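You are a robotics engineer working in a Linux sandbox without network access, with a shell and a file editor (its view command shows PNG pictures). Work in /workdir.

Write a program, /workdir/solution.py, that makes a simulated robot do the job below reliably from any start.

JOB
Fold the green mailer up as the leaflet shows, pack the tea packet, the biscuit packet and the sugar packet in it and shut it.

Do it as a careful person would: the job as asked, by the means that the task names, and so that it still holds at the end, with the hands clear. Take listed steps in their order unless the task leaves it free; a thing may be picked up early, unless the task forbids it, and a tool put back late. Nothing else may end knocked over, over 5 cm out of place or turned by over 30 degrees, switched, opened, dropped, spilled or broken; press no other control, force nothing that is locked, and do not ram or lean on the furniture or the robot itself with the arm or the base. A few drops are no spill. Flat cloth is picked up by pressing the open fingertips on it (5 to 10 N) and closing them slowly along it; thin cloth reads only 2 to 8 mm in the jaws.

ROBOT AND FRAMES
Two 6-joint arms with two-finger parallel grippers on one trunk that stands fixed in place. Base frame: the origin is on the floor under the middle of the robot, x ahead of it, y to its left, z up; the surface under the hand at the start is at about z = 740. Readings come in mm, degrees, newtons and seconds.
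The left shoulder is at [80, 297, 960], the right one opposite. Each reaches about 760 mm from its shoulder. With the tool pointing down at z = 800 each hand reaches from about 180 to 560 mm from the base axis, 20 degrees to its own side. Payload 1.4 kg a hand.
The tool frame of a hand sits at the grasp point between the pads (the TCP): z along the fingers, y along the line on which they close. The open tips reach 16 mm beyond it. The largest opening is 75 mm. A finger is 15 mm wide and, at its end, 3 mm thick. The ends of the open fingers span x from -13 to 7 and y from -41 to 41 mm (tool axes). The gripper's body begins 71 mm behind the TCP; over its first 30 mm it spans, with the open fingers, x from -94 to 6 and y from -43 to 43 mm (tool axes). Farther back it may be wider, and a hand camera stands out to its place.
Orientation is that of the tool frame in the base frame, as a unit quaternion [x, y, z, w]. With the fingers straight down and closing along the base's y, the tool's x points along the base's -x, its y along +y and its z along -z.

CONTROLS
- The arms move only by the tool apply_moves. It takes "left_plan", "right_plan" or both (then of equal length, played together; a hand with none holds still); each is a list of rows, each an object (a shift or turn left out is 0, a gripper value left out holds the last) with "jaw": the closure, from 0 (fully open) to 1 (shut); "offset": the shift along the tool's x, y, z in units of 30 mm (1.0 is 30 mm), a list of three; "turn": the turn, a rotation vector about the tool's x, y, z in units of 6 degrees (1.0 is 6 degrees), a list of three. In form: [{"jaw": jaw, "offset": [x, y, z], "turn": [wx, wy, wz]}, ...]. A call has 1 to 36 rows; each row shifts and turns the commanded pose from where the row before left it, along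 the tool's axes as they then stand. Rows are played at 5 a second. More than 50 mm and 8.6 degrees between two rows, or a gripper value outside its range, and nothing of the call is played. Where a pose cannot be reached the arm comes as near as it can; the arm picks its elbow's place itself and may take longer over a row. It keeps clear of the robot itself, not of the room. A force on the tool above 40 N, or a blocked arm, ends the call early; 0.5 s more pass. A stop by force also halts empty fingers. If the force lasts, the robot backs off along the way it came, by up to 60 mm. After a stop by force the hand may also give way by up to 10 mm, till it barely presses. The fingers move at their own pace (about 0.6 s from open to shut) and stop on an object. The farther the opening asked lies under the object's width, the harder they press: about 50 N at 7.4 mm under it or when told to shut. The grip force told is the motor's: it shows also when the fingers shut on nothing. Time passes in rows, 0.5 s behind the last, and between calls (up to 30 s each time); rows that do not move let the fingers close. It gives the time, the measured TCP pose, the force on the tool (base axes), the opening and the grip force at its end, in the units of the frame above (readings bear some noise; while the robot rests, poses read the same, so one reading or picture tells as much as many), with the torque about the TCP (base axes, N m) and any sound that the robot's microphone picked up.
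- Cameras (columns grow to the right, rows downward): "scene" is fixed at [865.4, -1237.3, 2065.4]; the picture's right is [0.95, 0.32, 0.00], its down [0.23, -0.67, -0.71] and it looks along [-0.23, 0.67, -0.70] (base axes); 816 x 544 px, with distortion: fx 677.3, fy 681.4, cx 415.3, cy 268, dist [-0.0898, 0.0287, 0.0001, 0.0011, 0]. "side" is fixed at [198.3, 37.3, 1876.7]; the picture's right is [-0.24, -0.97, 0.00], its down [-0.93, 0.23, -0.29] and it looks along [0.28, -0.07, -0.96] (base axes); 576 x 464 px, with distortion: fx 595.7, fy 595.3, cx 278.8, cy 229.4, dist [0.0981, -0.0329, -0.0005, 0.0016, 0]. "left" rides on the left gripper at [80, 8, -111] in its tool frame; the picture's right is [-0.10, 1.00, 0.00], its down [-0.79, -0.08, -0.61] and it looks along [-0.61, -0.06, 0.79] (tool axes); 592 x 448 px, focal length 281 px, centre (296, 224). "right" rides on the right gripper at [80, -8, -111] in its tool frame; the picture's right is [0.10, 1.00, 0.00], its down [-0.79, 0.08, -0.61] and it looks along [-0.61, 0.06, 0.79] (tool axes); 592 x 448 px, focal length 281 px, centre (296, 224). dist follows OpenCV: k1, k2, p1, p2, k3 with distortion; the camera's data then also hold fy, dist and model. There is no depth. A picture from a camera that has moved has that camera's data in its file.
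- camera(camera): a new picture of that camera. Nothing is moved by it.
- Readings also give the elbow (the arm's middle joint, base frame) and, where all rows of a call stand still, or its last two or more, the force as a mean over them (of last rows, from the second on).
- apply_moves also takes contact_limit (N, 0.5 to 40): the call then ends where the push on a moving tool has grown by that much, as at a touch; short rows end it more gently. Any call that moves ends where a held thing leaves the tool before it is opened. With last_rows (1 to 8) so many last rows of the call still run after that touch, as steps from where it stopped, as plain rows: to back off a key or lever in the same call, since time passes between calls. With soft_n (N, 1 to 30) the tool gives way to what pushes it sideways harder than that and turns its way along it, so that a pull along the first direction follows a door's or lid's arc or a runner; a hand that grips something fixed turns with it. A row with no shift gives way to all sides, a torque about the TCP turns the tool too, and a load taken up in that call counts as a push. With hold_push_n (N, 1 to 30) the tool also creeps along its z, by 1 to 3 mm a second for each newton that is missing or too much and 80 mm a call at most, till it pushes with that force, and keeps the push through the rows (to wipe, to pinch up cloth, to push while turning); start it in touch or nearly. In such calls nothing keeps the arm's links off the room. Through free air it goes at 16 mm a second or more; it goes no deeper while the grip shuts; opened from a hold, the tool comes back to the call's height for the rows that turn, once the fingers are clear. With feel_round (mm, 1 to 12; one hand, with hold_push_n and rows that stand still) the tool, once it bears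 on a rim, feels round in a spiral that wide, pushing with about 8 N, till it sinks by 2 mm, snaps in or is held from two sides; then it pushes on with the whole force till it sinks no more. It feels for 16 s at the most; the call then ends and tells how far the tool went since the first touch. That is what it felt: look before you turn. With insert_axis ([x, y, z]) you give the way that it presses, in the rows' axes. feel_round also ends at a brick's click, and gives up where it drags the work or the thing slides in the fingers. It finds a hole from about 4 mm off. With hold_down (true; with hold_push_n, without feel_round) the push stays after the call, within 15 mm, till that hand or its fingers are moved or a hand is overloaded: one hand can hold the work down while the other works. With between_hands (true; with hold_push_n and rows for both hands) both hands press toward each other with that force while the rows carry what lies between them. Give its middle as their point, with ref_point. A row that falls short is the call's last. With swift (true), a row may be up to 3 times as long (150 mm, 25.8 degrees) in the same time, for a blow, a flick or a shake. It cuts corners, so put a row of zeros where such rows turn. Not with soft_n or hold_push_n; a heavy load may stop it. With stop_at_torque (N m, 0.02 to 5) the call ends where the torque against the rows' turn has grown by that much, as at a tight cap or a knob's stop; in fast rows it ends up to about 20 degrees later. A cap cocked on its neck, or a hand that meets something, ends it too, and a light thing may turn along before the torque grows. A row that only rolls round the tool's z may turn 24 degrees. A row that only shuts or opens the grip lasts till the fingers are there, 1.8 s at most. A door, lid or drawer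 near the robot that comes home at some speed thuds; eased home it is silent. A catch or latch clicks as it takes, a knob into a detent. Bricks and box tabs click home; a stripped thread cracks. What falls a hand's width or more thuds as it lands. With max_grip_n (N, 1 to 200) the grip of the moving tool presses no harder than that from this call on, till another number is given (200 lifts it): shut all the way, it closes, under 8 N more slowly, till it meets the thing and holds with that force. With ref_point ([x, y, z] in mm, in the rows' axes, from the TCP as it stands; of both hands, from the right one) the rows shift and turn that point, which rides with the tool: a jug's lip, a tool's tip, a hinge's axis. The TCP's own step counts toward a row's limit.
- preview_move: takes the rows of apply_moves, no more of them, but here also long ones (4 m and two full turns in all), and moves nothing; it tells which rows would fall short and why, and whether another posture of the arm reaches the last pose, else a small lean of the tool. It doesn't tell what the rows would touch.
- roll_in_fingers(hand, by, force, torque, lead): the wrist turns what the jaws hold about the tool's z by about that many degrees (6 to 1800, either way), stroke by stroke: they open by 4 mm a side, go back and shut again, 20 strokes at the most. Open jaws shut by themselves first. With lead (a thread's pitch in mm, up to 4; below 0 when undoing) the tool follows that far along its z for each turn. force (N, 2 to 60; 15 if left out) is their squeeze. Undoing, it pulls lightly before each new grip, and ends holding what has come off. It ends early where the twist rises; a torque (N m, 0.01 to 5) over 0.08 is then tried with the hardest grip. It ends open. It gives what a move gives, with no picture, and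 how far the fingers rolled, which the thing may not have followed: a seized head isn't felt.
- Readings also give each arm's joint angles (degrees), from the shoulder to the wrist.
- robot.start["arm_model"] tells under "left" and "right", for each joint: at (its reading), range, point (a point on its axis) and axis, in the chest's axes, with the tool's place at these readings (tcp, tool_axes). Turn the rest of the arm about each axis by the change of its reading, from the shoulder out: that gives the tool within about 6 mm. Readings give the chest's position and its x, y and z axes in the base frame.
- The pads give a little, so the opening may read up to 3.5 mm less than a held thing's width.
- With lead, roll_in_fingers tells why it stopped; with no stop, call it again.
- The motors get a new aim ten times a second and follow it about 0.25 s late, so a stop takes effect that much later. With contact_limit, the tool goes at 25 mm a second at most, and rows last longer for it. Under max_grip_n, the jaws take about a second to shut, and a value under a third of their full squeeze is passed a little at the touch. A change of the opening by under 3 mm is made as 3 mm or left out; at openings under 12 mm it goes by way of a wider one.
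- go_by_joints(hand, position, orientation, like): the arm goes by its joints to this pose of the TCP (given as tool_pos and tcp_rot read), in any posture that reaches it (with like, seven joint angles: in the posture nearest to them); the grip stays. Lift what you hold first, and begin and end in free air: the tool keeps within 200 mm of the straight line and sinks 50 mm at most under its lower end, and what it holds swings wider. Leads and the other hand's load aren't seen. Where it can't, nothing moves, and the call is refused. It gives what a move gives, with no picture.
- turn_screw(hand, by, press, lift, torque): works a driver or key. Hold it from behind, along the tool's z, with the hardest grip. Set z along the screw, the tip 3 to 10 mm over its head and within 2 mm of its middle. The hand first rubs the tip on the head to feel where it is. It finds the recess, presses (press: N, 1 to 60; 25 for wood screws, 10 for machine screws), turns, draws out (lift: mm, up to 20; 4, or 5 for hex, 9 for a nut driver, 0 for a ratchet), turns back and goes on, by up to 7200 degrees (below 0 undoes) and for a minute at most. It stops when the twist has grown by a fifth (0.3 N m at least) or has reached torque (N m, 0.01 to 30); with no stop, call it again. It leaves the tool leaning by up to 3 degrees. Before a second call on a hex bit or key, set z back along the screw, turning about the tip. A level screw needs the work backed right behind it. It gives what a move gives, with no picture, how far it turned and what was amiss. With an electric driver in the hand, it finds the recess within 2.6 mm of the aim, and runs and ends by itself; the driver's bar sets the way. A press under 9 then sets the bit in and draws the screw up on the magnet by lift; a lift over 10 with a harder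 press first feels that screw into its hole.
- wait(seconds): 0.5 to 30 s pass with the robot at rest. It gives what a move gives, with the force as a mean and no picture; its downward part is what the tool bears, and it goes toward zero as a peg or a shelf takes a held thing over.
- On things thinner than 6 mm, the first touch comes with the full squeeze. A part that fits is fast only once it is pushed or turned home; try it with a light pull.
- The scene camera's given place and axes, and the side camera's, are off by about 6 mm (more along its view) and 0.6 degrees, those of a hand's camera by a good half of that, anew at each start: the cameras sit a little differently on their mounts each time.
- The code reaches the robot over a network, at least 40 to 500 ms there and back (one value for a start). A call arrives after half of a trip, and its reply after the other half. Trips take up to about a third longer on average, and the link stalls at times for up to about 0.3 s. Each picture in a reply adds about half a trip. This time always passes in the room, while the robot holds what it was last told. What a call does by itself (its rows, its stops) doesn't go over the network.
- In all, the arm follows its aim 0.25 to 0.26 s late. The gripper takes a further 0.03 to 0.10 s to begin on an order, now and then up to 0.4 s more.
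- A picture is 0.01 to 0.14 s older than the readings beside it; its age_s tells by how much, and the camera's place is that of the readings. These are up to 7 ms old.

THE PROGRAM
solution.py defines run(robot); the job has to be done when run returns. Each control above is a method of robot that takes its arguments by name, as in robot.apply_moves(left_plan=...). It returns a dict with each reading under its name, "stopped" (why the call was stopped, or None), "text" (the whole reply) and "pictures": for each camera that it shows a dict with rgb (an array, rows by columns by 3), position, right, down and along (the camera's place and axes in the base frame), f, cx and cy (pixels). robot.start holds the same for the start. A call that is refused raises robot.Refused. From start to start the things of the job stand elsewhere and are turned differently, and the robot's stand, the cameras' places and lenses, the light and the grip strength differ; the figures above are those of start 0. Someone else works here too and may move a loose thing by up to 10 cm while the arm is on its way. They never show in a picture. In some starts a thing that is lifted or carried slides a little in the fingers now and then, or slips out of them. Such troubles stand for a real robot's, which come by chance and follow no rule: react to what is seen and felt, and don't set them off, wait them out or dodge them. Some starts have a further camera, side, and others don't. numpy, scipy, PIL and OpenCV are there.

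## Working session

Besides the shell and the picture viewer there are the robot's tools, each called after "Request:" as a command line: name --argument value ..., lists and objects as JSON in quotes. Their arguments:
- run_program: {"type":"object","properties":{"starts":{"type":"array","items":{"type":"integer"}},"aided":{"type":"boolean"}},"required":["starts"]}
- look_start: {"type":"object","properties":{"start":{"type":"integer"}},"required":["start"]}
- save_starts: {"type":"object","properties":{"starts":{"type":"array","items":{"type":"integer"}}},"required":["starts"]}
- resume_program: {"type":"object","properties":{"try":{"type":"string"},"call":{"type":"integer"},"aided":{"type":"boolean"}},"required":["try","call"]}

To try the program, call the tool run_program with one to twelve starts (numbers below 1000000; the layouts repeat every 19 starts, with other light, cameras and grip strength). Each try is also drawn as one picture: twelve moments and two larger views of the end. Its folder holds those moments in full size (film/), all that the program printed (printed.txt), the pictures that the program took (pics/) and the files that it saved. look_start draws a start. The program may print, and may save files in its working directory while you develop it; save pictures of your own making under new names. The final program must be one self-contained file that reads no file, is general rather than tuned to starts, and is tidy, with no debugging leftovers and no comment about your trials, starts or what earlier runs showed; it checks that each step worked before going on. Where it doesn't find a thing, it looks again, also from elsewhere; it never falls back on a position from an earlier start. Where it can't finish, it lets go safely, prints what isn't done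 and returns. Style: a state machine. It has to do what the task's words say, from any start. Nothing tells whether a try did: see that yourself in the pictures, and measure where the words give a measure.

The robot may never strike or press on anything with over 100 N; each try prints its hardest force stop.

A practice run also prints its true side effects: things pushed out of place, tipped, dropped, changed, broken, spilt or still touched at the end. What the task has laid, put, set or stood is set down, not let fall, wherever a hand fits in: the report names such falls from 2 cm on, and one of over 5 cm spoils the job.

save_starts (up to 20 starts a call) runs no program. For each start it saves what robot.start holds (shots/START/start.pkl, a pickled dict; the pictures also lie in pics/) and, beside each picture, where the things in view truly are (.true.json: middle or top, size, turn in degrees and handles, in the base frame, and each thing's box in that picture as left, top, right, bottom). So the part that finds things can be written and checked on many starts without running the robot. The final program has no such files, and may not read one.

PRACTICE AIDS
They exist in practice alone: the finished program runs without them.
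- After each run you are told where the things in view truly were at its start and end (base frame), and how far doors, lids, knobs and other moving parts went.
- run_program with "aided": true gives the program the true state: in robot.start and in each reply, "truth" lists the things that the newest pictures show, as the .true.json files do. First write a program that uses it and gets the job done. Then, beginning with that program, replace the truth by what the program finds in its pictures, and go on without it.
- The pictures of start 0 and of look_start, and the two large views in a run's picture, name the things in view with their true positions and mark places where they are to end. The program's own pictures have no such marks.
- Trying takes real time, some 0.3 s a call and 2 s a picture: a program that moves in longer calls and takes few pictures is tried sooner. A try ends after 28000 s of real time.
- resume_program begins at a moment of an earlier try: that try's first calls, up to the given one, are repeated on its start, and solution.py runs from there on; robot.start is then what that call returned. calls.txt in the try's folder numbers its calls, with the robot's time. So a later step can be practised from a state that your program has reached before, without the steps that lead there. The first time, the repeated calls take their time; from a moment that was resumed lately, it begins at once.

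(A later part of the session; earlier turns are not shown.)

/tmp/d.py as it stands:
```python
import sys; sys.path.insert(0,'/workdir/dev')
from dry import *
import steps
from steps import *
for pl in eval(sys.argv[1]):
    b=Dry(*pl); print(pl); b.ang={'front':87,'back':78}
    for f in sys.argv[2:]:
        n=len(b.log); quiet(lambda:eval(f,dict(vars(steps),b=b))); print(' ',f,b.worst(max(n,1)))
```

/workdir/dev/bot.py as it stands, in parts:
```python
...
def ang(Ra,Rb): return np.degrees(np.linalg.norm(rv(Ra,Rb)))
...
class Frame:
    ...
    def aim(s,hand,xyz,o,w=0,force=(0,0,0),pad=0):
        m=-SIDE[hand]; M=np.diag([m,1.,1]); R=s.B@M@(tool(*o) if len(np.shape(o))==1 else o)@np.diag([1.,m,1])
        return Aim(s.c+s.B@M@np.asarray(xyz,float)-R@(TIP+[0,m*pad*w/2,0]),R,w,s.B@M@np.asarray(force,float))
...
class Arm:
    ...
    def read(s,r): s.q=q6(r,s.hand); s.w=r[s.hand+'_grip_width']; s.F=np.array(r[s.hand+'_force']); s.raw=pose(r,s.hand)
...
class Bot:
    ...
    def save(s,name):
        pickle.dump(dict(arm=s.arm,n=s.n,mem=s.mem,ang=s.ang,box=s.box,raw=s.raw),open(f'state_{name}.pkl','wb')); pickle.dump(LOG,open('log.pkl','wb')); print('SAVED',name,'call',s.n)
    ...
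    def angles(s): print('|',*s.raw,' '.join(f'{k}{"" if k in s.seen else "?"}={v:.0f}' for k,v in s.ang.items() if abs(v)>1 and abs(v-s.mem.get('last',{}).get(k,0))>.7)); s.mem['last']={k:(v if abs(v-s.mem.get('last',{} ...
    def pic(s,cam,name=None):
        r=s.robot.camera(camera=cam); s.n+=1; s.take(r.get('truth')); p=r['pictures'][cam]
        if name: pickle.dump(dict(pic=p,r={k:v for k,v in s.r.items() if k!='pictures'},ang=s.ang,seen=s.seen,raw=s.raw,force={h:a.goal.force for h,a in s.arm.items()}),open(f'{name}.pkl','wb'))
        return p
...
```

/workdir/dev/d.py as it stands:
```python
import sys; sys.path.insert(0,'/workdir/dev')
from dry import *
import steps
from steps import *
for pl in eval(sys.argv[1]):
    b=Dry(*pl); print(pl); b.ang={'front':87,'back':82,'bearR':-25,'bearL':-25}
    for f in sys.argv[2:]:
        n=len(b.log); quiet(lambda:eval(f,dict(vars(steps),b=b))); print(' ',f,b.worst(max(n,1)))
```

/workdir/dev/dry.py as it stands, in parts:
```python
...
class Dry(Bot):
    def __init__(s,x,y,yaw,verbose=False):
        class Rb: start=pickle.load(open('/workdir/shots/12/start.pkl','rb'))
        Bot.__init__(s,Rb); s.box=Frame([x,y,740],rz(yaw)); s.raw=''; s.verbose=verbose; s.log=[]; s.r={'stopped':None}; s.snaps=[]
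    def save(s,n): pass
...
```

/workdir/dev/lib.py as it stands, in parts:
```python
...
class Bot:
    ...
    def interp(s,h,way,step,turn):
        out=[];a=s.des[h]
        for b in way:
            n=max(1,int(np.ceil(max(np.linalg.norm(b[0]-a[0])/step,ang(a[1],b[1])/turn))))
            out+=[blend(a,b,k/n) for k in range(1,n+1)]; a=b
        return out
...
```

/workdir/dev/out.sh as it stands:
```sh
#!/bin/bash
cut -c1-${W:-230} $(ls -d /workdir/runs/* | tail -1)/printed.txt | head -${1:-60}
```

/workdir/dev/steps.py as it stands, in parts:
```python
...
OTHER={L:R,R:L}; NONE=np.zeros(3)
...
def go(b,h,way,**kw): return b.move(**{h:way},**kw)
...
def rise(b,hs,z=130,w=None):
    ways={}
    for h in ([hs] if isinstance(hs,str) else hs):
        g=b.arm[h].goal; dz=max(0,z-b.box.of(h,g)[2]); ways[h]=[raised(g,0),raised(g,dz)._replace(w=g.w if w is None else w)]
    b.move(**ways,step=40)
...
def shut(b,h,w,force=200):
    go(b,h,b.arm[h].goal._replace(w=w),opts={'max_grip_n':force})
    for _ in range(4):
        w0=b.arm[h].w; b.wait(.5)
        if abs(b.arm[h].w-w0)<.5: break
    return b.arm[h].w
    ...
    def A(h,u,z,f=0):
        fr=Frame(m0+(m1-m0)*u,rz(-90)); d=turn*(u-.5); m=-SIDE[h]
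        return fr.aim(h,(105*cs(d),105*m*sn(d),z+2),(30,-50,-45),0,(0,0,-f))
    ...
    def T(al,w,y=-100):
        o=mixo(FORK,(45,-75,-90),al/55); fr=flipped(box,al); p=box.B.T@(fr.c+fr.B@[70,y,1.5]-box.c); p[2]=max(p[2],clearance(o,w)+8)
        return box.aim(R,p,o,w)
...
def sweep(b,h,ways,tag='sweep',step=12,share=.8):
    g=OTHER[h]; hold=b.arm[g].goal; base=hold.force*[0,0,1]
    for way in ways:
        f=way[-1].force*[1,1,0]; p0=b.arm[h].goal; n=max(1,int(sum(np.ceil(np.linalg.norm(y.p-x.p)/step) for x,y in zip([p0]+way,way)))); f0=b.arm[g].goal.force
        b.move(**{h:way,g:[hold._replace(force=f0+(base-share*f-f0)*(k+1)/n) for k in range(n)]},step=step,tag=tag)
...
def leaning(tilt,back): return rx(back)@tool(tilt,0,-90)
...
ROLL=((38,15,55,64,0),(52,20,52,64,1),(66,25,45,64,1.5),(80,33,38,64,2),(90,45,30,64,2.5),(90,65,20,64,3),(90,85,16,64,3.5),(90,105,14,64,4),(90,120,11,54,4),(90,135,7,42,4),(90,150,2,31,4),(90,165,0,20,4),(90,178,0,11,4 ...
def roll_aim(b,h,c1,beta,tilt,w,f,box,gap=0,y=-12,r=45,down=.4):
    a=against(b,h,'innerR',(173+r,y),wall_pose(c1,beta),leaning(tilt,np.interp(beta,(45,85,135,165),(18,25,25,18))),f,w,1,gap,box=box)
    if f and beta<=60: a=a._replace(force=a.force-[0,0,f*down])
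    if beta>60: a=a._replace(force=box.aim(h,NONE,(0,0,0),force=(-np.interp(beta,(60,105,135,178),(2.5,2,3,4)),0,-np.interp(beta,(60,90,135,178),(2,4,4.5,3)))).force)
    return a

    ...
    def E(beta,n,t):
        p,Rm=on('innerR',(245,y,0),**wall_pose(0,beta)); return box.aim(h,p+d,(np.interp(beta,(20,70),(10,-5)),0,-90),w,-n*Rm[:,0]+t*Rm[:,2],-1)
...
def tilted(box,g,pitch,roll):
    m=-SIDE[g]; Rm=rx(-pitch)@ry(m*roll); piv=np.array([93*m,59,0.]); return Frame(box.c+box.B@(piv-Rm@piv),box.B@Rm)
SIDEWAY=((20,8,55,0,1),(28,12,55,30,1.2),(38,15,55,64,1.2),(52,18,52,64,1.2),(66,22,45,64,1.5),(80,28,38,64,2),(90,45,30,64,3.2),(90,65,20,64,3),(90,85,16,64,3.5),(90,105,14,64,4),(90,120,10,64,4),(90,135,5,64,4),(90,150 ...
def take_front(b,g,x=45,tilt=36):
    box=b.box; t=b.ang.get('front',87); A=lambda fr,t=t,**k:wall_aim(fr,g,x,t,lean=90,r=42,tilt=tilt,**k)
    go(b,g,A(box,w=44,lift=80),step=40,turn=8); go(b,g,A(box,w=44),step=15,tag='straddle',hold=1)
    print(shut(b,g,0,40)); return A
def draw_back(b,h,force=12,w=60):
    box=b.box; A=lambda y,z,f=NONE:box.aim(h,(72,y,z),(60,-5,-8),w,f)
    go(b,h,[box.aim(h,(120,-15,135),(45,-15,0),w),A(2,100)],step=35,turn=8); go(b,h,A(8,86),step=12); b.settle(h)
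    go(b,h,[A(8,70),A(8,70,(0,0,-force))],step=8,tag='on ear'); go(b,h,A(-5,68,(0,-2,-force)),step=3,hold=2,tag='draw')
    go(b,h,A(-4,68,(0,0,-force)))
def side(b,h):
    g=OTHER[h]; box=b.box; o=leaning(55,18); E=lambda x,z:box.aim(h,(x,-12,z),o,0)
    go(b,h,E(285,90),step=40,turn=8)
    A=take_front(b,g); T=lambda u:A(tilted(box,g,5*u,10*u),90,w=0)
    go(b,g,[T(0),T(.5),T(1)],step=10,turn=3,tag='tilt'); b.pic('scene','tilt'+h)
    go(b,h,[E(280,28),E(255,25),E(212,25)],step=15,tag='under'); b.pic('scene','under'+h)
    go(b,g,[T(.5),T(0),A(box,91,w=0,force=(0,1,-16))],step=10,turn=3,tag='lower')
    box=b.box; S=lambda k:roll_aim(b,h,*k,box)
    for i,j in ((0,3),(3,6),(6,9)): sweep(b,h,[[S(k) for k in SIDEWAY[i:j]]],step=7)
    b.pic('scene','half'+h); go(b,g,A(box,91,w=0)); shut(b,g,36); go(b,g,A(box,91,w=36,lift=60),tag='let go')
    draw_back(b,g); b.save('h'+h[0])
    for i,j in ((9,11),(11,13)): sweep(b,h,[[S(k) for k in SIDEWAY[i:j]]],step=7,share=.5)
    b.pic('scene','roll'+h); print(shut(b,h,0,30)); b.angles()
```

Request:
resume_program --try "056_start12" --call 213 --aided true

```text
start 12: the program ran to its end; ended at 492 s after 17 calls; force stops 0; side effects: tp box right front ear is still touched; tp box left roll is still touched; picture: runs/057_start12/film.png
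truly, at the start (base frame, mm): green mailer middle [408.0, 50.0, 741.0], turned -90.0 degrees; tea packet middle [303.0, 476.0, 748.0], turned 45.0 degrees; green mailer inside top [412.0, 50.0, 743.0], turned -90.0 degrees; biscuit packet middle [433.0, 354.0, 748.0], turned -27.0 degrees; sugar packet middle [297.0, -202.0, 748.0], turned -116.0 degrees; green mailer right front ear middle [314.0, -67.0, 741.0], turned to -0.0 degrees (shut 90.0, open 0.0); green mailer front wall middle [313.0, 49.0, 741.0], turned to -0.0 degrees (shut 90.0, open 0.0); green mailer right outer wall middle [408.0, -80.0, 741.0], turned to -0.0 degrees (shut 90.0, open 0.0); green mailer left inner wall middle [407.0, 259.0, 741.0], turned to 0.0 degrees (shut 90.0, open 0.0); green mailer right wall top middle [408.0, -120.0, 741.0], turned to 0.0 degrees (shut 90.0, open 0.0); green mailer left wall top middle [407.0, 220.0, 741.0], turned to 0.0 degrees (shut 90.0, open 0.0); green mailer left front ear middle [313.0, 166.0, 741.0], turned to -0.0 degrees (shut 90.0, open 0.0); green mailer right inner wall middle [408.0, -159.0, 741.0], turned to 0.0 degrees (shut 90.0, open 0.0); green mailer left outer wall middle [407.0, 180.0, 741.0], turned to -0.0 degrees (shut 90.0, open 0.0); green mailer right back ear middle [502.0, -66.0, 741.0], turned to 0.0 degrees (shut 90.0, open 0.0); green mailer back wall middle [503.0, 50.0, 741.0], turned to -0.0 degrees (shut 90.0, open 0.0)
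truly, at the end (base frame, mm): green mailer middle [412.0, -3.0, 742.0], turned -92.0 degrees; tea packet middle [303.0, 476.0, 748.0], turned 45.0 degrees; green mailer inside top [416.0, -3.0, 743.0], turned -92.0 degrees; biscuit packet middle [468.0, 452.0, 748.0], turned 0.0 degrees; sugar packet middle [403.0, -396.0, 748.0], turned 180.0 degrees; green mailer left outer wall middle [415.0, 91.0, 778.0], turned to 89.7 degrees (shut 90.0, open 0.0); green mailer left inner wall middle [415.0, 83.0, 780.0], turned to 100.2 degrees (shut 90.0, open 0.0); green mailer left front ear middle [381.0, 88.0, 778.0], turned to 89.5 degrees (shut 90.0, open 0.0); green mailer right front ear middle [374.0, -95.0, 778.0], turned to 83.3 degrees (shut 90.0, open 0.0); green mailer left back ear middle [447.0, 86.0, 776.0], turned to 89.5 degrees (shut 90.0, open 0.0); green mailer left wall top middle [415.0, 87.0, 815.0], turned to 79.2 degrees (shut 90.0, open 0.0); green mailer right back ear middle [441.0, -100.0, 776.0], turned to 76.0 degrees (shut 90.0, open 0.0); green mailer right outer wall middle [407.0, -133.0, 742.0], turned to 0.0 degrees (shut 90.0, open 0.0); green mailer front wall middle [351.0, -1.0, 778.0], turned to 87.2 degrees (shut 90.0, open 0.0); green mailer right lid wing middle [474.0, -114.0, 871.0], turned to 0.1 degrees (shut 90.0, open 0.0); green mailer right wall top middle [406.0, -173.0, 742.0], turned to 0.6 degrees (shut 90.0, open 0.0)
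truly, parts that move: green mailer right front ear turns from 90 (shut) to 0 (open) degrees: -0 at the start, -0 to 85.5 on the way, 83.3 at the end; green mailer front wall turns from 90 (shut) to 0 (open) degrees: -0 at the start, -0 to 92 on the way, 87.2 at the end; green mailer right outer wall turns from 90 (shut) to 0 (open) degrees: -0 at the start, -0 to 7.8 on the way, 0 at the end; green mailer left inner wall turns from 90 (shut) to 0 (open) degrees: 0 at the start, 0 to 110.8 on the way, 100.2 at the end; green mailer right wall top turns from 90 (shut) to 0 (open) degrees: 0 at the start, 0 to 0.8 on the way, 0.6 at the end; green mailer left wall top turns from 90 (shut) to 0 (open) degrees: 0 at the start, 0 to 80 on the way, 79.2 at the end; green mailer left front ear turns from 90 (shut) to 0 (open) degrees: -0 at the start, -0 to 90.1 on the way, 89.5 at the end; green mailer right inner wall turns from 90 (shut) to 0 (open) degrees: 0 at the start, 0 to 0.5 on the way, 0.5 at the end
| [404.0, -2.0, 741.0] -89.0 0 innerL=104
217 centre l at[ 87.1 -14.4  36.3] e[-1.8 -3.9 -1.7] F[ 0.4 -2.9  1.2] w15 | [405.0, -1.0, 741.0] -90.0 0 
218 deep l at[86.1  0.7 22.5] e[-4.5 -3.  -1.5] F[ 0.4 -0.   2.1] w15 | [410.0, -2.0, 741.0] -93.0 0 fearR=84 front=89 topL=71 bearR=77
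8.9
221 down 8 l at[90.3  2.8 21.5] e[-1.1 -0.4  1.5] F[ 0.  -1.7 14.4] w9 | [412.0, -3.0, 741.0] -92.0 0 front=87 innerL=106 topL=74 bearR=76
74.4 105.7 89.9
222 down 15 l at[89.4  2.7 21.4] e[-2.  -0.5  1.4] F[-0.  -3.1 18.6] w9 | [412.0, -3.0, 741.0] -92.0 0 
74.4 105.7 89.9
223 down 22 l at[90.5  1.5 19.7] e[-1.  -1.7 -0.3] F[-0.5 -2.5 24.9] w9 | [412.0, -3.0, 741.0] -92.0 0 
74.4 105.7 89.9
224 down 29 l at[92.  -1.  14.7] e[ 0.6 -4.2 -5.3] F[-1.3 -3.1 30.3] w9 | [412.0, -3.0, 741.0] -92.0 0 
75.1 105.1 89.9
225 down 35 l at[92.3 -1.  13.5] e[ 0.9 -4.3 -6.5] F[-0.3 -4.5 35.6] w9 | [412.0, -3.0, 741.0] -92.0 0 innerL=101 topL=79
78.9 101.4 89.9
  ! heard: click, click
227 easy l at[89.5  3.6 21.8] e[-2.   0.4  1.8] F[ 2.2 -5.3  7.1] w9 | [412.0, -3.0, 741.0] -92.0 0 innerL=100 topL=80
| [412.0, -3.0, 742.0] -92.0 0 topL=79
SAVED p call 230
```

```bash
cd /workdir; python3 - <<'E'
s=open('dev/steps.py').read()
s=s.replace("(90,45,30,64,3.2),(90,65,20,64,3),","(90,40,30,64,3.2),(90,52,25,64,3),(90,68,20,64,3),")
s=s.replace("for i,j in ((0,3),(3,6),(6,9)): sweep","for i,j in ((0,3),(3,6),(6,8)): sweep")
s=s.replace("""    for i,j in ((9,11),(11,13)): sweep(b,h,[[S(k) for k in SIDEWAY[i:j]]],step=7,share=.5)
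    b.pic('scene','roll'+h); print(shut(b,h,0,30)); b.angles()
""","""    side2(b,h,box)
def side2(b,h,box):
    S=lambda k:roll_aim(b,h,*k,box)
    for i in range(8,14): sweep(b,h,[[S(SIDEWAY[i])]],step=7,share=.5)
    b.pic('scene','roll'+h); A=lambda z,w,f:box.aim(h,(90,-12,z),leaning(0,18),w,f)
    go(b,h,[A(34,44,(-2,0,-4)),A(30,30,(-2,0,-4))],step=4,hold=2,tag='in')
    print(shut(b,h,0,15)); b.angles()
""")
open('dev/steps.py','w').write(s)
E
python3 dev/d.py "[(399,8,-90)]" "side(b,L)"
cat > solution.py <<'E'
import sys; sys.path.insert(0,'/workdir/dev')
from steps import *
def run(robot):
    b=Bot(robot,('046','earsl'))
    side(b,L); b.save('sl'); print(b.ang); shut(b,L,30); b.angles()
E
```

```text
(399, 8, -90)
  side(b,L) joint 17@1go:9  board 72@20sweep  leaf 99@1go:9  hands 71@11go:9  dp 67@6lower  
```

Request:
resume_program --try "046_start12" --call 182 --aided true

```text
start 12: the program ran to its end; ended at 477 s after 39 calls; force stops 0; side effects: tp box left inner is still touched; tp box right back ear is still touched; picture: runs/058_start12/film.png
truly, at the start (base frame, mm): green mailer middle [408.0, 50.0, 741.0], turned -90.0 degrees; tea packet middle [303.0, 476.0, 748.0], turned 45.0 degrees; green mailer inside top [412.0, 50.0, 743.0], turned -90.0 degrees; biscuit packet middle [433.0, 354.0, 748.0], turned -27.0 degrees; sugar packet middle [297.0, -202.0, 748.0], turned -116.0 degrees; green mailer right front ear middle [314.0, -67.0, 741.0], turned to -0.0 degrees (shut 90.0, open 0.0); green mailer front wall middle [313.0, 49.0, 741.0], turned to -0.0 degrees (shut 90.0, open 0.0); green mailer right outer wall middle [408.0, -80.0, 741.0], turned to -0.0 degrees (shut 90.0, open 0.0); green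 mailer left inner wall middle [407.0, 259.0, 741.0], turned to 0.0 degrees (shut 90.0, open 0.0); green mailer right wall top middle [408.0, -120.0, 741.0], turned to 0.0 degrees (shut 90.0, open 0.0); green mailer left wall top middle [407.0, 220.0, 741.0], turned to 0.0 degrees (shut 90.0, open 0.0); green mailer left front ear middle [313.0, 166.0, 741.0], turned to -0.0 degrees (shut 90.0, open 0.0); green mailer right inner wall middle [408.0, -159.0, 741.0], turned to 0.0 degrees (shut 90.0, open 0.0); green mailer left outer wall middle [407.0, 180.0, 741.0], turned to -0.0 degrees (shut 90.0, open 0.0); green mailer right back ear middle [502.0, -66.0, 741.0], turned to 0.0 degrees (shut 90.0, open 0.0); green mailer back wall middle [503.0, 50.0, 741.0], turned to -0.0 degrees (shut 90.0, open 0.0)
truly, at the end (base frame, mm): green mailer middle [404.0, -3.0, 741.0], turned -88.0 degrees; tea packet middle [303.0, 476.0, 748.0], turned 45.0 degrees; green mailer inside top [408.0, -3.0, 743.0], turned -88.0 degrees; biscuit packet middle [468.0, 452.0, 748.0], turned 0.0 degrees; sugar packet middle [403.0, -396.0, 748.0], turned 180.0 degrees; green mailer left front ear middle [369.0, 86.0, 777.0], turned to 89.5 degrees (shut 90.0, open 0.0); green mailer left outer wall middle [401.0, 91.0, 778.0], turned to 89.4 degrees (shut 90.0, open 0.0); green mailer left inner wall middle [402.0, 78.0, 782.0], turned to 102.0 degrees (shut 90.0, open 0.0); green mailer right front ear middle [375.0, -97.0, 777.0], turned to 84.4 degrees (shut 90.0, open 0.0); green mailer left wall top middle [401.0, 88.0, 816.0], turned to 67.2 degrees (shut 90.0, open 0.0); green mailer left back ear middle [433.0, 88.0, 776.0], turned to 89.5 degrees (shut 90.0, open 0.0);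 green mailer right back ear middle [441.0, -99.0, 776.0], turned to 74.7 degrees (shut 90.0, open 0.0); green mailer right outer wall middle [409.0, -133.0, 742.0], turned to 0.2 degrees (shut 90.0, open 0.0); green mailer front wall middle [345.0, -5.0, 778.0], turned to 90.0 degrees (shut 90.0, open 0.0); green mailer right lid wing middle [474.0, -110.0, 871.0], turned to 0.1 degrees (shut 90.0, open 0.0); green mailer right wall top middle [410.0, -173.0, 742.0], turned to 0.7 degrees (shut 90.0, open 0.0)
truly, parts that move: green mailer right front ear turns from 90 (shut) to 0 (open) degrees: -0 at the start, -0 to 85.5 on the way, 84.4 at the end; green mailer front wall turns from 90 (shut) to 0 (open) degrees: -0 at the start, -0 to 92 on the way, 90 at the end; green mailer right outer wall turns from 90 (shut) to 0 (open) degrees: -0 at the start, -0 to 7.6 on the way, 0.2 at the end; green mailer left inner wall turns from 90 (shut) to 0 (open) degrees: 0 at the start, 0 to 106.2 on the way, 102 at the end; green mailer right wall top turns from 90 (shut) to 0 (open) degrees: 0 at the start, 0 to 0.8 on the way, 0.7 at the end; green mailer left wall top turns from 90 (shut) to 0 (open) degrees: 0 at the start, 0 to 81.3 on the way, 67.2 at the end; green mailer left front ear turns from 90 (shut) to 0 (open) degrees: -0 at the start, -0 to 90.1 on the way, 89.5 at the end; green mailer right inner wall turns from 90 (shut) to 0 (open) degrees: 0 at the start, 0 to 0.1 on the way, 0.1 at the end
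w2 | [401.0, 5.0, 741.0] -91.0 0 innerL=6 topL=6 fearL=89 outerL=87 back=77 bearL=89
196 sweep l at[ 90.1 -12.7  91.2] e[ 3.4 -4.2 -7.9] F[ 2.8 -0.  -0.1] w64 196 sweep r at[ 43.3 -59.   42.1] e[ 0.3  0.5 -1.4] F[ 1.9 -1.1 16.2] w2 | [401.0, 5.0, 741.0] -91.0 0 innerL=13 topL=42 outerL=90 bearL=92
201 let go r at[ 38.9 -60.  106. ] e[-0.   1.1  2.5] F[ 0.9 -0.2 -1.6] w36 | [402.0, 0.0, 741.0] -90.0 0 innerL=10 topL=42
204 on ear r at[71.6  3.8 65.9] e[ 1.6 -4.2 -4.1] F[ 0.4 -3.5 13.2] w60 | [402.0, -2.0, 742.0] -90.0 0 innerL=9 topL=40 bearR=75 bearL=92
205 draw r at[ 70.1 -10.6  59.2] e[ 2.4 -1.2 -8.8] F[1.1 1.6 7.5] w60 | [404.0, -4.0, 742.0] -88.0 0 innerL=8 topL=38 bearR=71 bearL=90 wingL=-3
SAVED hl call 206
207 sweep l at[ 89.5 -10.3  87.2] e[-1.7 -5.5 -3.9] F[0.6 2.5 1.6] w64 207 sweep r at[ 66.6 -12.8  57.7] e[  1.   -4.3 -10.3] F[ 1.9 -3.   7.6] w60 | [403.0, -6.0, 741.0] -87.0 0 innerL=12 topL=52 bearR=74 wingL=-2
208 sweep l at[ 86.  -10.7  77.2] e[-0.8 -5.3 -3.1] F[ 2.2 -0.1  5.3] w64 208 sweep r at[ 66.6 -12.7  57.7] e[  1.   -4.3 -10.3] F[ 0.1 -2.9  7.3] w60 | [403.0, -6.0, 741.0] -87.0 0 innerL=18 topL=66 wingL=-1
209 sweep l at[81.  -9.3 63.3] e[-5.  -3.4 -1.2] F[2.4 0.9 4.8] w64 209 sweep r at[ 66.6 -12.7  57.7] e[  1.   -4.3 -10.3] F[ 1.4 -2.8  7.9] w60 | [403.0, -6.0, 741.0] -87.0 0 innerL=41 topL=68
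210 sweep l at[ 77.5 -11.1  53.2] e[-12.1  -4.5  -1. ] F[ 1.6 -2.2  1.5] w64 210 sweep r at[ 66.5 -12.   58.1] e[ 0.8 -3.6 -9.9] F[ 1.1 -2.4  8.2] w60 | [403.0, -6.0, 741.0] -87.0 0 innerL=51 topL=70 bearR=74
211 sweep l at[ 81.2 -11.7  42.7] e[-15.1  -4.4  -2.9] F[ 0.7 -1.7  2.7] w64 211 sweep r at[ 65.9 -12.5  58.1] e[ 0.2 -4.1 -9.9] F[ 1.  -2.4  7.6] w60 | [403.0, -6.0, 741.0] -87.0 0 innerL=65 topL=71 outerL=90 back=91
212 sweep l at[ 81.8 -12.9  37.3] e[-18.9  -3.7  -1.6] F[ 1.6 -2.1  3.5] w56 212 sweep r at[ 66.7 -13.9  57.6] e[  0.1  -4.4 -10.4] F[ 0.9 -1.9  6.8] w60 | [404.0, -5.0, 741.0] -87.0 0 innerL=67 topL=78 outerL=88
214 in l at[ 85.6 -14.5  24.4] e[-13.1  -3.5  -5.6] F[-0.6 -0.7  2.6] w30 | [404.0, -3.0, 741.0] -88.0 0 innerL=83 topL=81 bearR=73
13.2
| [404.0, -3.0, 741.0] -88.0 0 fearR=84 innerL=106 topL=70 outerL=90 bearR=74
SAVED sl call 219
{'fearR': 84.4, 'front': 90.0, 'outerR': 0.2, 'innerL': 106.2, 'topR': 0.7, 'topL': 69.9, 'fearL': 89.5, 'innerR': 0.1, 'outerL': 89.7, 'bearR': 74.2, 'back': 91.1, 'bearL': 89.6, 'wingL': -1.4, 'lid': -9.8, 'wingR': 0.1, 'tuck': -1.1}
| [404.0, -3.0, 741.0] -88.0 0 innerL=102 topL=67
```

```bash
cd /workdir; W=250 dev/out.sh 14 | tail -8
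```

```text
195 sweep l at[118.7  -9.  101.2] e[-2.  -2.1 -4.2] F[ 1.3 -0.1 -2. ] w64 195 sweep r at[ 43.3 -59.1  42.1] e[ 0.3  0.5 -1.4] F[ 2.1 -0.6 16.8] w2 | [401.0, 5.0, 741.0] -91.0 0 innerL=6 topL=6 fearL=89 outerL=87 back=77 bearL=89
196 sweep l at[ 90.1 -12.7  91.2] e[ 3.4 -4.2 -7.9] F[ 2.8 -0.  -0.1] w64 196 sweep r at[ 43.3 -59.   42.1] e[ 0.3  0.5 -1.4] F[ 1.9 -1.1 16.2] w2 | [401.0, 5.0, 741.0] -91.0 0 innerL=13 topL=42 outerL=90 bearL=92
201 let go r at[ 38.9 -60.  106. ] e[-0.   1.1  2.5] F[ 0.9 -0.2 -1.6] w36 | [402.0, 0.0, 741.0] -90.0 0 innerL=10 topL=42
204 on ear r at[71.6  3.8 65.9] e[ 1.6 -4.2 -4.1] F[ 0.4 -3.5 13.2] w60 | [402.0, -2.0, 742.0] -90.0 0 innerL=9 topL=40 bearR=75 bearL=92
205 draw r at[ 70.1 -10.6  59.2] e[ 2.4 -1.2 -8.8] F[1.1 1.6 7.5] w60 | [404.0, -4.0, 742.0] -88.0 0 innerL=8 topL=38 bearR=71 bearL=90 wingL=-3
SAVED hl call 206
207 sweep l at[ 89.5 -10.3  87.2] e[-1.7 -5.5 -3.9] F[0.6 2.5 1.6] w64 207 sweep r at[ 66.6 -12.8  57.7] e[  1.   -4.3 -10.3] F[ 1.9 -3.   7.6] w60 | [403.0, -6.0, 741.0] -87.0 0 innerL=12 topL=52 bearR=74 wingL=-2
208 sweep l at[ 86.  -10.7  77.2] e[-0.8 -5.3 -3.1] F[ 2.2 -0.1  5.3] w64 208 sweep r at[ 66.6 -12.7  57.7] e[  1.   -4.3 -10.3] F[ 0.1 -2.9  7.3] w60 | [403.0, -6.0, 741.0] -87.0 0 innerL=18 topL=66 wingL=-1
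```

```bash
cd /workdir; python3 - <<'E'
s=open('dev/steps.py').read()
s=s.replace("def roll_aim(b,h,c1,beta,tilt,w,f,box,gap=0,y=-12,r=45,down=.4):","def roll_aim(b,h,c1,beta,tilt,w,f,box,gap=0,y=6,r=45,down=.4):")
s=s.replace("leaning(tilt,np.interp(beta,(45,85,135,165),(18,25,25,18)))","leaning(tilt,np.interp(c1,(20,60),(18,34)))")
s=s.replace("E=lambda x,z:box.aim(h,(x,-12,z),o,0)","E=lambda x,z:box.aim(h,(x,6,z),o,0)")
i=s.index('def side2')
s=s[:i]+'''def side2(b,h,box):
    S=lambda k,r:roll_aim(b,h,*k,box,r=r)
    for k,r in zip(SIDEWAY[8:14],(38,30,33,40,47,52)): sweep(b,h,[[S(k[:4]+(k[4]*45/r,),r)]],step=7,share=.5)
    b.pic('scene','roll'+h); A=lambda z,w,f:box.aim(h,(90,8,z),leaning(0,34),w,f)
    go(b,h,[A(28,44,(-2,0,-4)),A(25,30,(-2,0,-4))],step=4,hold=2,tag='in')
    print(shut(b,h,0,30)); rise(b,OTHER[h],130); b.save('pin'+h[0]); seat(b,h)
def seat(b,h):
    box=b.box; A=lambda f,y=0,back=34:box.aim(h,(90,8+y,21),leaning(0,back),0,(0,.1*f,-f))
    print(shut(b,h,0,4))
    for f in (8,14,20,26,32,36):
        go(b,h,[A(f),A(f,2),A(f,-2),A(f)],tag=f'down {f}',hold=2); print(b.ang['top'+h[0].upper()])
        if 'click' in b.r['text']: break
    go(b,h,A(5),tag='easy')
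'''
open('dev/steps.py','w').write(s)
s=open('dev/dry.py').read()
s=s.replace("s.r={'stopped':None}","s.r={'stopped':None,'text':''}")
open('dev/dry.py','w').write(s)
E
sed -i "s/b.ang={'front':87,/b.ang={'topL':0,'topR':0,'front':87,/" dev/d.py
python3 dev/d.py "[(399,8,-90)]" "side(b,L)" "side(b,R)"
cat > solution.py <<'E'
import sys; sys.path.insert(0,'/workdir/dev')
from steps import *
def run(robot):
    b=Bot(robot,('046','earsl'))
    side(b,L); shut(b,L,30); rise(b,L,130); print(b.ang); b.save('sl')
E
```

```text
(399, 8, -90)
  side(b,L) joint 17@1go:9  board 11@33down 36  leaf 99@1go:9  hands 74@11go:9  dp 137@33down 36  
  side(b,R) joint 27@35go:9  board 13@68down 36  leaf 99@35go:9  hands 73@46go:9  dp 140@68down 36  
```

Request:
resume_program --try "046_start12" --call 182 --aided true

```text
start 12: the program ran to its end; ended at 497 s after 49 calls; force stops 0; side effects: none; picture: runs/059_start12/film.png
truly, at the start (base frame, mm): green mailer middle [408.0, 50.0, 741.0], turned -90.0 degrees; tea packet middle [303.0, 476.0, 748.0], turned 45.0 degrees; green mailer inside top [412.0, 50.0, 743.0], turned -90.0 degrees; biscuit packet middle [433.0, 354.0, 748.0], turned -27.0 degrees; sugar packet middle [297.0, -202.0, 748.0], turned -116.0 degrees; green mailer right front ear middle [314.0, -67.0, 741.0], turned to -0.0 degrees (shut 90.0, open 0.0); green mailer front wall middle [313.0, 49.0, 741.0], turned to -0.0 degrees (shut 90.0, open 0.0); green mailer right outer wall middle [408.0, -80.0, 741.0], turned to -0.0 degrees (shut 90.0, open 0.0); green mailer left inner wall middle [407.0, 259.0, 741.0], turned to 0.0 degrees (shut 90.0, open 0.0); green mailer right wall top middle [408.0, -120.0, 741.0],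 turned to 0.0 degrees (shut 90.0, open 0.0); green mailer left wall top middle [407.0, 220.0, 741.0], turned to 0.0 degrees (shut 90.0, open 0.0); green mailer left front ear middle [313.0, 166.0, 741.0], turned to -0.0 degrees (shut 90.0, open 0.0); green mailer right inner wall middle [408.0, -159.0, 741.0], turned to 0.0 degrees (shut 90.0, open 0.0); green mailer left outer wall middle [407.0, 180.0, 741.0], turned to -0.0 degrees (shut 90.0, open 0.0); green mailer right back ear middle [502.0, -66.0, 741.0], turned to 0.0 degrees (shut 90.0, open 0.0); green mailer back wall middle [503.0, 50.0, 741.0], turned to -0.0 degrees (shut 90.0, open 0.0)
truly, at the end (base frame, mm): green mailer middle [402.0, -6.0, 741.0], turned -91.0 degrees; tea packet middle [303.0, 476.0, 748.0], turned 45.0 degrees; green mailer inside top [406.0, -6.0, 743.0], turned -91.0 degrees; biscuit packet middle [468.0, 452.0, 748.0], turned 0.0 degrees; sugar packet middle [403.0, -396.0, 748.0], turned 180.0 degrees; green mailer left wall top middle [404.0, 84.0, 815.0], turned to 78.8 degrees (shut 90.0, open 0.0); green mailer left lid wing middle [472.0, 102.0, 871.0], turned to -1.3 degrees (shut 90.0, open 0.0); green mailer right lid wing middle [466.0, -117.0, 871.0], turned to 0.1 degrees (shut 90.0, open 0.0); green mailer left inner wall middle [404.0, 80.0, 780.0], turned to 100.5 degrees (shut 90.0, open 0.0); green mailer left outer wall middle [404.0, 88.0, 778.0], turned to 89.7 degrees (shut 90.0, open 0.0); green mailer lid middle [469.0, -7.0, 871.0], turned to -9.7 degrees (shut 90.0, open 0.0); green mailer left front ear middle [372.0, 85.0, 776.0], turned to 89.5 degrees (shut 90.0, open 0.0); green mailer left back ear middle [436.0, 84.0, 776.0], turned to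 89.5 degrees (shut 90.0, open 0.0); green mailer right front ear middle [368.0, -97.0, 776.0], turned to 85.1 degrees (shut 90.0, open 0.0); green mailer right back ear middle [433.0, -104.0, 776.0], turned to 73.7 degrees (shut 90.0, open 0.0); green mailer tuck flap middle [483.0, -8.0, 960.0], turned to -1.0 degrees (shut 90.0, open 0.0)
truly, parts that move: green mailer right front ear turns from 90 (shut) to 0 (open) degrees: -0 at the start, -0 to 85.5 on the way, 85.1 at the end; green mailer front wall turns from 90 (shut) to 0 (open) degrees: -0 at the start, -0 to 92 on the way, 90.4 at the end; green mailer right outer wall turns from 90 (shut) to 0 (open) degrees: -0 at the start, -0 to 7.6 on the way, 0.1 at the end; green mailer left inner wall turns from 90 (shut) to 0 (open) degrees: 0 at the start, 0 to 110.7 on the way, 100.5 at the end; green mailer right wall top turns from 90 (shut) to 0 (open) degrees: 0 at the start, 0 to 0.9 on the way, 0.9 at the end; green mailer left wall top turns from 90 (shut) to 0 (open) degrees: 0 at the start, 0 to 80.1 on the way, 78.8 at the end; green mailer left front ear turns from 90 (shut) to 0 (open) degrees: -0 at the start, -0 to 90.1 on the way, 89.5 at the end; green mailer right inner wall turns from 90 (shut) to 0 (open) degrees: 0 at the start, 0 to 0.1 on the way, 0.1 at the end
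, 741.0] -89.0 0 bearR=74 wingL=-3
SAVED hl call 208
209 sweep l at[87.4 10.2 87.8] e[-4.8 -3.1 -2.7] F[ 3.3 -2.   1.8] w64 209 sweep r at[70.7 -9.7 60.9] e[ 0.9 -1.3 -7.1] F[ 0.9 -2.9  7.6] w60 | [402.0, -1.0, 741.0] -89.0 0 innerL=12 topL=55
210 sweep l at[86.2  9.9 81.9] e[-9.7 -2.3  1.5] F[ 2.3 -1.9  4.5] w64 210 sweep r at[ 70.8 -10.1  60.7] e[ 1.  -1.6 -7.3] F[ 0.5 -2.5  7. ] w60 | [402.0, -1.0, 741.0] -89.0 0 topL=65 wingL=-1
211 sweep l at[85.1  9.4 69.6] e[-6.4 -2.   0.7] F[ 3.4 -2.2  4.9] w64 211 sweep r at[70.6 -9.3 61.1] e[ 0.9 -0.8 -6.9] F[-0.1 -0.5  7. ] w60 | [402.0, -1.0, 741.0] -89.0 0 innerL=34 topL=68
212 sweep l at[74.3  5.9 54.6] e[-13.4  -4.2  -3.1] F[ 2.2 -2.1  2.5] w64 212 sweep r at[70.7 -9.3 61.1] e[ 0.9 -0.9 -6.9] F[-0.4 -1.5  8.3] w60 | [402.0, -1.0, 741.0] -89.0 0 innerL=50 topL=70
213 sweep l at[73.4  4.8 41.9] e[-15.1  -3.8  -2.8] F[ 2.1 -2.   2.8] w64 213 sweep r at[70.4 -9.2 61.4] e[ 0.6 -0.7 -6.6] F[ 0.6 -1.6  7.8] w60 | [402.0, -1.0, 741.0] -89.0 0 innerL=61 topL=71 outerL=90 back=91
214 sweep l at[72.5  3.1 30.8] e[-19.2  -4.   -2.4] F[ 2.3 -1.5  1.9] w56 214 sweep r at[70.4 -9.2 61.4] e[ 0.6 -0.7 -6.6] F[-0.  -0.9  7.3] w60 | [402.0, -1.0, 741.0] -89.0 0 innerL=69 topL=73
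216 in l at[82.1  4.8 20.7] e[-15.6  -4.4  -4.3] F[-1.5 -0.4  2.7] w30 | [402.0, -3.0, 741.0] -89.0 0 innerL=82 topL=80 outerL=89
9.2
SAVED pinl call 219
8.9
222 down 8 l at[89.7  5.3 19.7] e[-0.3 -1.7 -1.3] F[ 1.7 -5.5 10.8] w9 | [402.0, -6.0, 741.0] -91.0 0 innerL=110 topL=70 outerL=90
69.6
223 down 14 l at[89.4  5.8 19.5] e[-0.5 -1.2 -1.5] F[ 1.9 -4.7 16.9] w9 | [402.0, -6.0, 741.0] -91.0 0 
69.7
224 down 20 l at[89.   6.5 19.4] e[-1.  -0.5 -1.6] F[ 1.3 -4.1 21.8] w9 | [402.0, -6.0, 741.0] -91.0 0 
69.7
225 down 26 l at[90.3  4.4 15.1] e[ 0.3 -2.6 -5.9] F[ 0.5 -4.7 24.8] w9 | [402.0, -6.0, 741.0] -91.0 0 innerL=109 topL=71
70.9
226 down 32 l at[91.5  3.  12.6] e[ 1.5 -4.  -8.4] F[ 1.9 -7.2 31.3] w9 | [402.0, -6.0, 741.0] -91.0 0 innerL=106 topL=74
74.5
  ! heard: click, click
227 down 36 l at[92.3  3.1 11.2] e[ 2.3 -3.9 -9.8] F[ 1.  -8.5 34.3] w9 | [402.0, -6.0, 741.0] -91.0 0 innerL=100 topL=80
79.8
228 easy l at[89.9  6.9 19.5] e[-0.1 -0.1 -1.5] F[ 1.4 -1.4  0.1] w9 | [402.0, -6.0, 741.0] -91.0 0 
{'fearR': 85.1, 'front': 90.4, 'outerR': 0.1, 'innerL': 100.5, 'topR': 0.9, 'topL': 78.8, 'fearL': 89.5, 'innerR': 0.1, 'outerL': 89.7, 'bearR': 73.7, 'back': 91.0, 'bearL': 89.5, 'wingL': -1.3, 'lid': -9.7, 'wingR': 0.1, 'tuck': -1.0}
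SAVED sl call 231
```

```bash
cd /workdir; W=270 dev/out.sh 20 | tail -14 | sed 's/ [0-9]* sweep r at.*w[0-9]* |/ |/'
```

```text
195 sweep l at[117.9  16.1 104.7] e[-3.2 -0.9 -3.2] F[ 1.   2.6 -0.8] w64 | [400.0, 5.0, 742.0] -91.0 0 innerL=6 topL=6 fearL=89 outerL=88 back=77 bearL=89
196 sweep l at[90.2 10.7 92.9] e[ 2.7 -2.9 -8.5] F[ 3.2 -2.5  1.4] w64 | [400.0, 5.0, 741.0] -91.0 0 innerL=13 topL=43 outerL=90 bearL=92
201 let go r at[ 40.6 -57.5 106.6] e[-0.4  0.9  3.1] F[-0.   0.5 -1.3] w36 | [400.0, 1.0, 741.0] -91.0 0 innerL=11
   settle r [-1.3 -0.3 -1.7]
   settle r [4.1 0.8 1.9]
206 on ear r at[71.4  2.4 66.6] e[ 0.3 -4.3 -3.4] F[ 2.4 -3.6 14.6] w60 | [400.0, 0.0, 742.0] -90.0 0 innerL=10 bearL=90
207 draw r at[69.9 -9.9 60.9] e[ 0.2 -0.4 -7.1] F[0.5 2.7 8. ] w60 | [402.0, -1.0, 741.0] -89.0 0 bearR=74 wingL=-3
SAVED hl call 208
209 sweep l at[87.4 10.2 87.8] e[-4.8 -3.1 -2.7] F[ 3.3 -2.   1.8] w64 | [402.0, -1.0, 741.0] -89.0 0 innerL=12 topL=55
210 sweep l at[86.2  9.9 81.9] e[-9.7 -2.3  1.5] F[ 2.3 -1.9  4.5] w64 | [402.0, -1.0, 741.0] -89.0 0 topL=65 wingL=-1
211 sweep l at[85.1  9.4 69.6] e[-6.4 -2.   0.7] F[ 3.4 -2.2  4.9] w64 | [402.0, -1.0, 741.0] -89.0 0 innerL=34 topL=68
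212 sweep l at[74.3  5.9 54.6] e[-13.4  -4.2  -3.1] F[ 2.2 -2.1  2.5] w64 | [402.0, -1.0, 741.0] -89.0 0 innerL=50 topL=70
213 sweep l at[73.4  4.8 41.9] e[-15.1  -3.8  -2.8] F[ 2.1 -2.   2.8] w64 | [402.0, -1.0, 741.0] -89.0 0 innerL=61 topL=71 outerL=90 back=91
214 sweep l at[72.5  3.1 30.8] e[-19.2  -4.   -2.4] F[ 2.3 -1.5  1.9] w56 | [402.0, -1.0, 741.0] -89.0 0 innerL=69 topL=73
```

```bash
cd /workdir; cat > solution.py <<'E'
import sys; sys.path.insert(0,'/workdir/dev')
from steps import *
def run(robot):
    b=Bot(robot,('059','pinl')); b.pic('scene'); box=b.box; h=L
    A=lambda f,z,w=14,back=40,y=22:box.aim(h,(90,y,z),leaning(0,back),w,(0,.1*f,-f))
    print(shut(b,L,16)); b.angles()
    go(b,L,A(0,28,16),step=8,tag='lean')
    for z in (22,17,12,7): go(b,L,A(0,z,16),step=8,tag=f'z {z}',hold=1)
    go(b,L,A(5,12,16),tag='5N'); b.pic('right','palm')
    print(shut(b,L,0,2),b.r['left_grasp_force']); b.angles()
    for f in (8,12,16,20,25,30):
        go(b,h,[A(f,14,0),A(f,14,0,y=24),A(f,14,0,y=20),A(f,14,0)],tag=f'down {f}',hold=2); print(b.ang['topL'],b.r['left_grasp_force'])
        if 'click' in b.r['text']: break
E
```

```text
(no output)
```

Request:
resume_program --try "059_start12" --call 219 --aided true

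```text
start 12: the program ran to its end; ended at 501 s after 18 calls; force stops 0; side effects: tp box left side is still touched; tp box left inner is still touched; tp box left roll is still touched; picture: runs/060_start12/film.png
truly, at the start (base frame, mm): green mailer middle [408.0, 50.0, 741.0], turned -90.0 degrees; tea packet middle [303.0, 476.0, 748.0], turned 45.0 degrees; green mailer inside top [412.0, 50.0, 743.0], turned -90.0 degrees; biscuit packet middle [433.0, 354.0, 748.0], turned -27.0 degrees; sugar packet middle [297.0, -202.0, 748.0], turned -116.0 degrees; green mailer right front ear middle [314.0, -67.0, 741.0], turned to -0.0 degrees (shut 90.0, open 0.0); green mailer front wall middle [313.0, 49.0, 741.0], turned to -0.0 degrees (shut 90.0, open 0.0); green mailer right outer wall middle [408.0, -80.0, 741.0], turned to -0.0 degrees (shut 90.0, open 0.0); green mailer left inner wall middle [407.0, 259.0, 741.0], turned to 0.0 degrees (shut 90.0, open 0.0); green mailer right wall top middle [408.0, -120.0, 741.0], turned to 0.0 degrees (shut 90.0, open 0.0); green mailer left wall top middle [407.0, 220.0, 741.0], turned to 0.0 degrees (shut 90.0, open 0.0); green mailer left front ear middle [313.0, 166.0, 741.0], turned to -0.0 degrees (shut 90.0, open 0.0); green mailer right inner wall middle [408.0, -159.0, 741.0], turned to 0.0 degrees (shut 90.0, open 0.0); green mailer left outer wall middle [407.0, 180.0, 741.0], turned to -0.0 degrees (shut 90.0, open 0.0); green mailer right back ear middle [502.0, -66.0, 741.0], turned to 0.0 degrees (shut 90.0, open 0.0); green mailer back wall middle [503.0, 50.0, 741.0], turned to -0.0 degrees (shut 90.0, open 0.0)
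truly, at the end (base frame, mm): green mailer middle [418.0, -9.0, 741.0], turned -96.0 degrees; tea packet middle [303.0, 476.0, 748.0], turned 45.0 degrees; green mailer inside top [422.0, -10.0, 743.0], turned -96.0 degrees; biscuit packet middle [468.0, 452.0, 748.0], turned 0.0 degrees; sugar packet middle [403.0, -396.0, 748.0], turned 180.0 degrees; green mailer left outer wall middle [428.0, 84.0, 778.0], turned to 89.6 degrees (shut 90.0, open 0.0); green mailer left inner wall middle [427.0, 74.0, 781.0], turned to 102.8 degrees (shut 90.0, open 0.0); green mailer left front ear middle [395.0, 84.0, 776.0], turned to 89.5 degrees (shut 90.0, open 0.0); green mailer left back ear middle [459.0, 77.0, 776.0], turned to 89.5 degrees (shut 90.0, open 0.0); green mailer left wall top middle [428.0, 81.0, 816.0], turned to 71.6 degrees (shut 90.0, open 0.0); green mailer right lid wing middle [474.0, -125.0, 871.0], turned to 0.1 degrees (shut 90.0, open 0.0); green mailer front wall middle [360.0, -3.0, 778.0], turned to 90.3 degrees (shut 90.0, open 0.0); green mailer back wall middle [477.0, -15.0, 778.0], turned to 90.8 degrees (shut 90.0, open 0.0); green mailer lid middle [485.0, -16.0, 871.0], turned to -9.7 degrees (shut 90.0, open 0.0); green mailer right front ear middle [377.0, -98.0, 776.0], turned to 85.0 degrees (shut 90.0, open 0.0); green mailer left lid wing middle [496.0, 93.0, 871.0], turned to -1.3 degrees (shut 90.0, open 0.0)
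truly, parts that move: green mailer right front ear turns from 90 (shut) to 0 (open) degrees: -0 at the start, -0 to 85.5 on the way, 85 at the end; green mailer front wall turns from 90 (shut) to 0 (open) degrees: -0 at the start, -0 to 92 on the way, 90.3 at the end; green mailer right outer wall turns from 90 (shut) to 0 (open) degrees: -0 at the start, -0 to 7.6 on the way, 0.1 at the end; green mailer left inner wall turns from 90 (shut) to 0 (open) degrees: 0 at the start, 0 to 110.7 on the way, 102.8 at the end; green mailer right wall top turns from 90 (shut) to 0 (open) degrees: 0 at the start, 0 to 0.9 on the way, 0.9 at the end; green mailer left wall top turns from 90 (shut) to 0 (open) degrees: 0 at the start, 0 to 80.1 on the way, 71.6 at the end; green mailer left front ear turns from 90 (shut) to 0 (open) degrees: -0 at the start, -0 to 90.1 on the way, 89.5 at the end; green mailer right inner wall turns from 90 (shut) to 0 (open) degrees: 0 at the start, 0 to 0.1 on the way, 0.1 at the end
15.9
| [401.0, -2.0, 741.0] -91.0 0 innerL=106 topL=68 outerL=90
223 lean l at[85.4  4.  25.1] e[-1.8 -1.5 -2.9] F[-0.2  0.2  1.1] w16 | [413.0, -3.0, 744.0] -94.0 1 innerL=105 topL=69
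224 z 22 l at[85.7  6.3 22.6] e[-1.5  0.8  0.6] F[-0.4 -0.5  3.5] w16 | [413.0, -3.0, 741.0] -94.0 0 innerL=104 topL=71
225 z 17 l at[87.8  6.4 22.9] e[-0.3  4.5  5.9] F[-0.3 -1.7  7.3] w16 | [415.0, -4.0, 741.0] -95.0 0 
226 z 12 l at[85.6  7.1 23.3] e[-3.5  5.3 11.3] F[ 2.7 -3.4 10.6] w16 | [415.0, -5.0, 741.0] -95.0 0 topL=72
227 z 7 l at[87.9  9.  24.2] e[-4.9 12.1 17.2] F[ 2.8 -3.7 12.7] w16 | [418.0, -9.0, 741.0] -96.0 0 innerL=103
228 5N l at[85.2  8.8 24.7] e[-7.6 12.  12.7] F[ 0.9 -2.4 13.4] w16 | [418.0, -9.0, 741.0] -96.0 0 
15.4 2.7
| [418.0, -9.0, 742.0] -96.0 0 innerL=103
232 down 8 l at[87.1 10.2 25. ] e[-5.7 13.3 11. ] F[ 1.7 -3.6 13.7] w15 | [418.0, -9.0, 741.0] -96.0 0 
71.1 2.8
233 down 12 l at[86.8 10.4 24.7] e[-6.  13.6 10.7] F[ 1.1 -3.8 16.7] w15 | [418.0, -9.0, 741.0] -96.0 0 
71.2 2.7
234 down 16 l at[86.7 10.3 24.2] e[-6.1 13.4 10.2] F[ 1.7 -4.  21.6] w15 | [418.0, -9.0, 741.0] -96.0 0 
71.3 2.9
235 down 20 l at[87.  10.8 24.3] e[-5.7 13.9 10.3] F[ 0.6 -2.9 24.1] w15 | [418.0, -9.0, 741.0] -96.0 0 
71.5 3.1
236 down 25 l at[88.5  8.  19.2] e[-4.2 11.2  5.2] F[ 0.2 -2.7 26.7] w15 | [418.0, -9.0, 741.0] -96.0 0 
71.6 2.8
237 down 30 l at[88.3  8.1 18.7] e[-4.5 11.3  4.7] F[ 0.1 -2.  32. ] w15 | [418.0, -9.0, 741.0] -96.0 0 
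71.6 2.5
```

```bash
cd /workdir; python3 - <<'E'
s=open('dev/steps.py').read()
i=s.index('def side(b,h)')
s=s[:i]+'''def take_side(b,g):
    box=b.box; A=lambda fr,t=0,w=0,lift=0,force=NONE:fr.aim(g,(90,-5,42+lift),leaning(0,22),w,np.array(force)*[0,0,1])
    go(b,g,A(box,w=40,lift=80),step=40,turn=8); go(b,g,A(box,w=40),step=15,tag='straddle',hold=1)
    print(shut(b,g,0,40)); return A
def side(b,h,first=True):
    g=OTHER[h]; box=b.box; o=leaning(55,18); E=lambda x,z:box.aim(h,(x,6,z),o,0)
    go(b,h,E(285,90),step=40,turn=8)
    A=take_front(b,g) if first else take_side(b,g); T=lambda u:A(tilted(box,g,5*u*first,(10 if first else 12)*u),90,w=0)
    go(b,g,[T(0),T(.5),T(1)],step=10,turn=3,tag='tilt'); b.pic('scene','tilt'+h)
    go(b,h,[E(280,28),E(255,25),E(212,25)],step=15,tag='under'); b.pic('scene','under'+h)
    go(b,g,[T(.5),T(0),A(box,91,w=0,force=(0,1,-16 if first else -8))],step=10,turn=3,tag='lower')
    box=b.box; S=lambda k,r=45:roll_aim(b,h,*k,box,r=r)
    for i,j in ((0,3),(3,6),(6,8)): sweep(b,h,[[S(k) for k in SIDEWAY[i:j]]],step=7)
    if first:
        b.pic('scene','half'+h); go(b,g,A(box,91,w=0)); shut(b,g,36); go(b,g,A(box,91,w=36,lift=60),tag='let go'); draw_back(b,g)
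    way=[S(k[:4]+(k[4]*45/r,),r) for k,r in zip(SIDEWAY[8:14],(38,32,35,40,47,52))]
    sweep(b,h,[way[:2],way[2:4],way[4:]],step=7,share=.5)
    b.pic('scene','roll'+h); P=lambda z,w,f:box.aim(h,(90,8,z),leaning(0,34),w,f)
    go(b,h,[P(28,44,(-2,0,-4)),P(25,30,(-2,0,-4))],step=4,hold=2,tag='in')
    if not first: go(b,g,b.arm[g].goal._replace(force=NONE)); shut(b,g,36)
    print(shut(b,h,0,30)); rise(b,g,130); b.save('pin'+h[0]); seat(b,h)
    shut(b,h,30); rise(b,h,130); print(b.ang)
def seat(b,h):
    box=b.box; A=lambda f,y=0,back=34:box.aim(h,(90,8+y,21),leaning(0,back),0,(0,.1*f,-f))
    print(shut(b,h,0,4))
    for f in (20,28,32,36,36,38):
        go(b,h,[A(f),A(f,2),A(f,-2),A(f)],tag=f'down {f}',hold=2); print(b.ang['top'+h[0].upper()])
        if 'click' in b.r['text']: break
    go(b,h,A(0),tag='easy')
'''
open('dev/steps.py','w').write(s)
E
python3 dev/d.py "[(402,-6,-91)]" "side(b,R,False)"
cat > solution.py <<'E'
import sys; sys.path.insert(0,'/workdir/dev')
from steps import *
def run(robot):
    b=Bot(robot,('059','sl'))
    side(b,R,False); b.save('sr')
E
```

```text
(402, -6, -91)
  side(b,R,False) joint 15@1go:9  board 9@24down 38  leaf 99@1go:9  hands 43@13in  dp 145@24down 38  
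```

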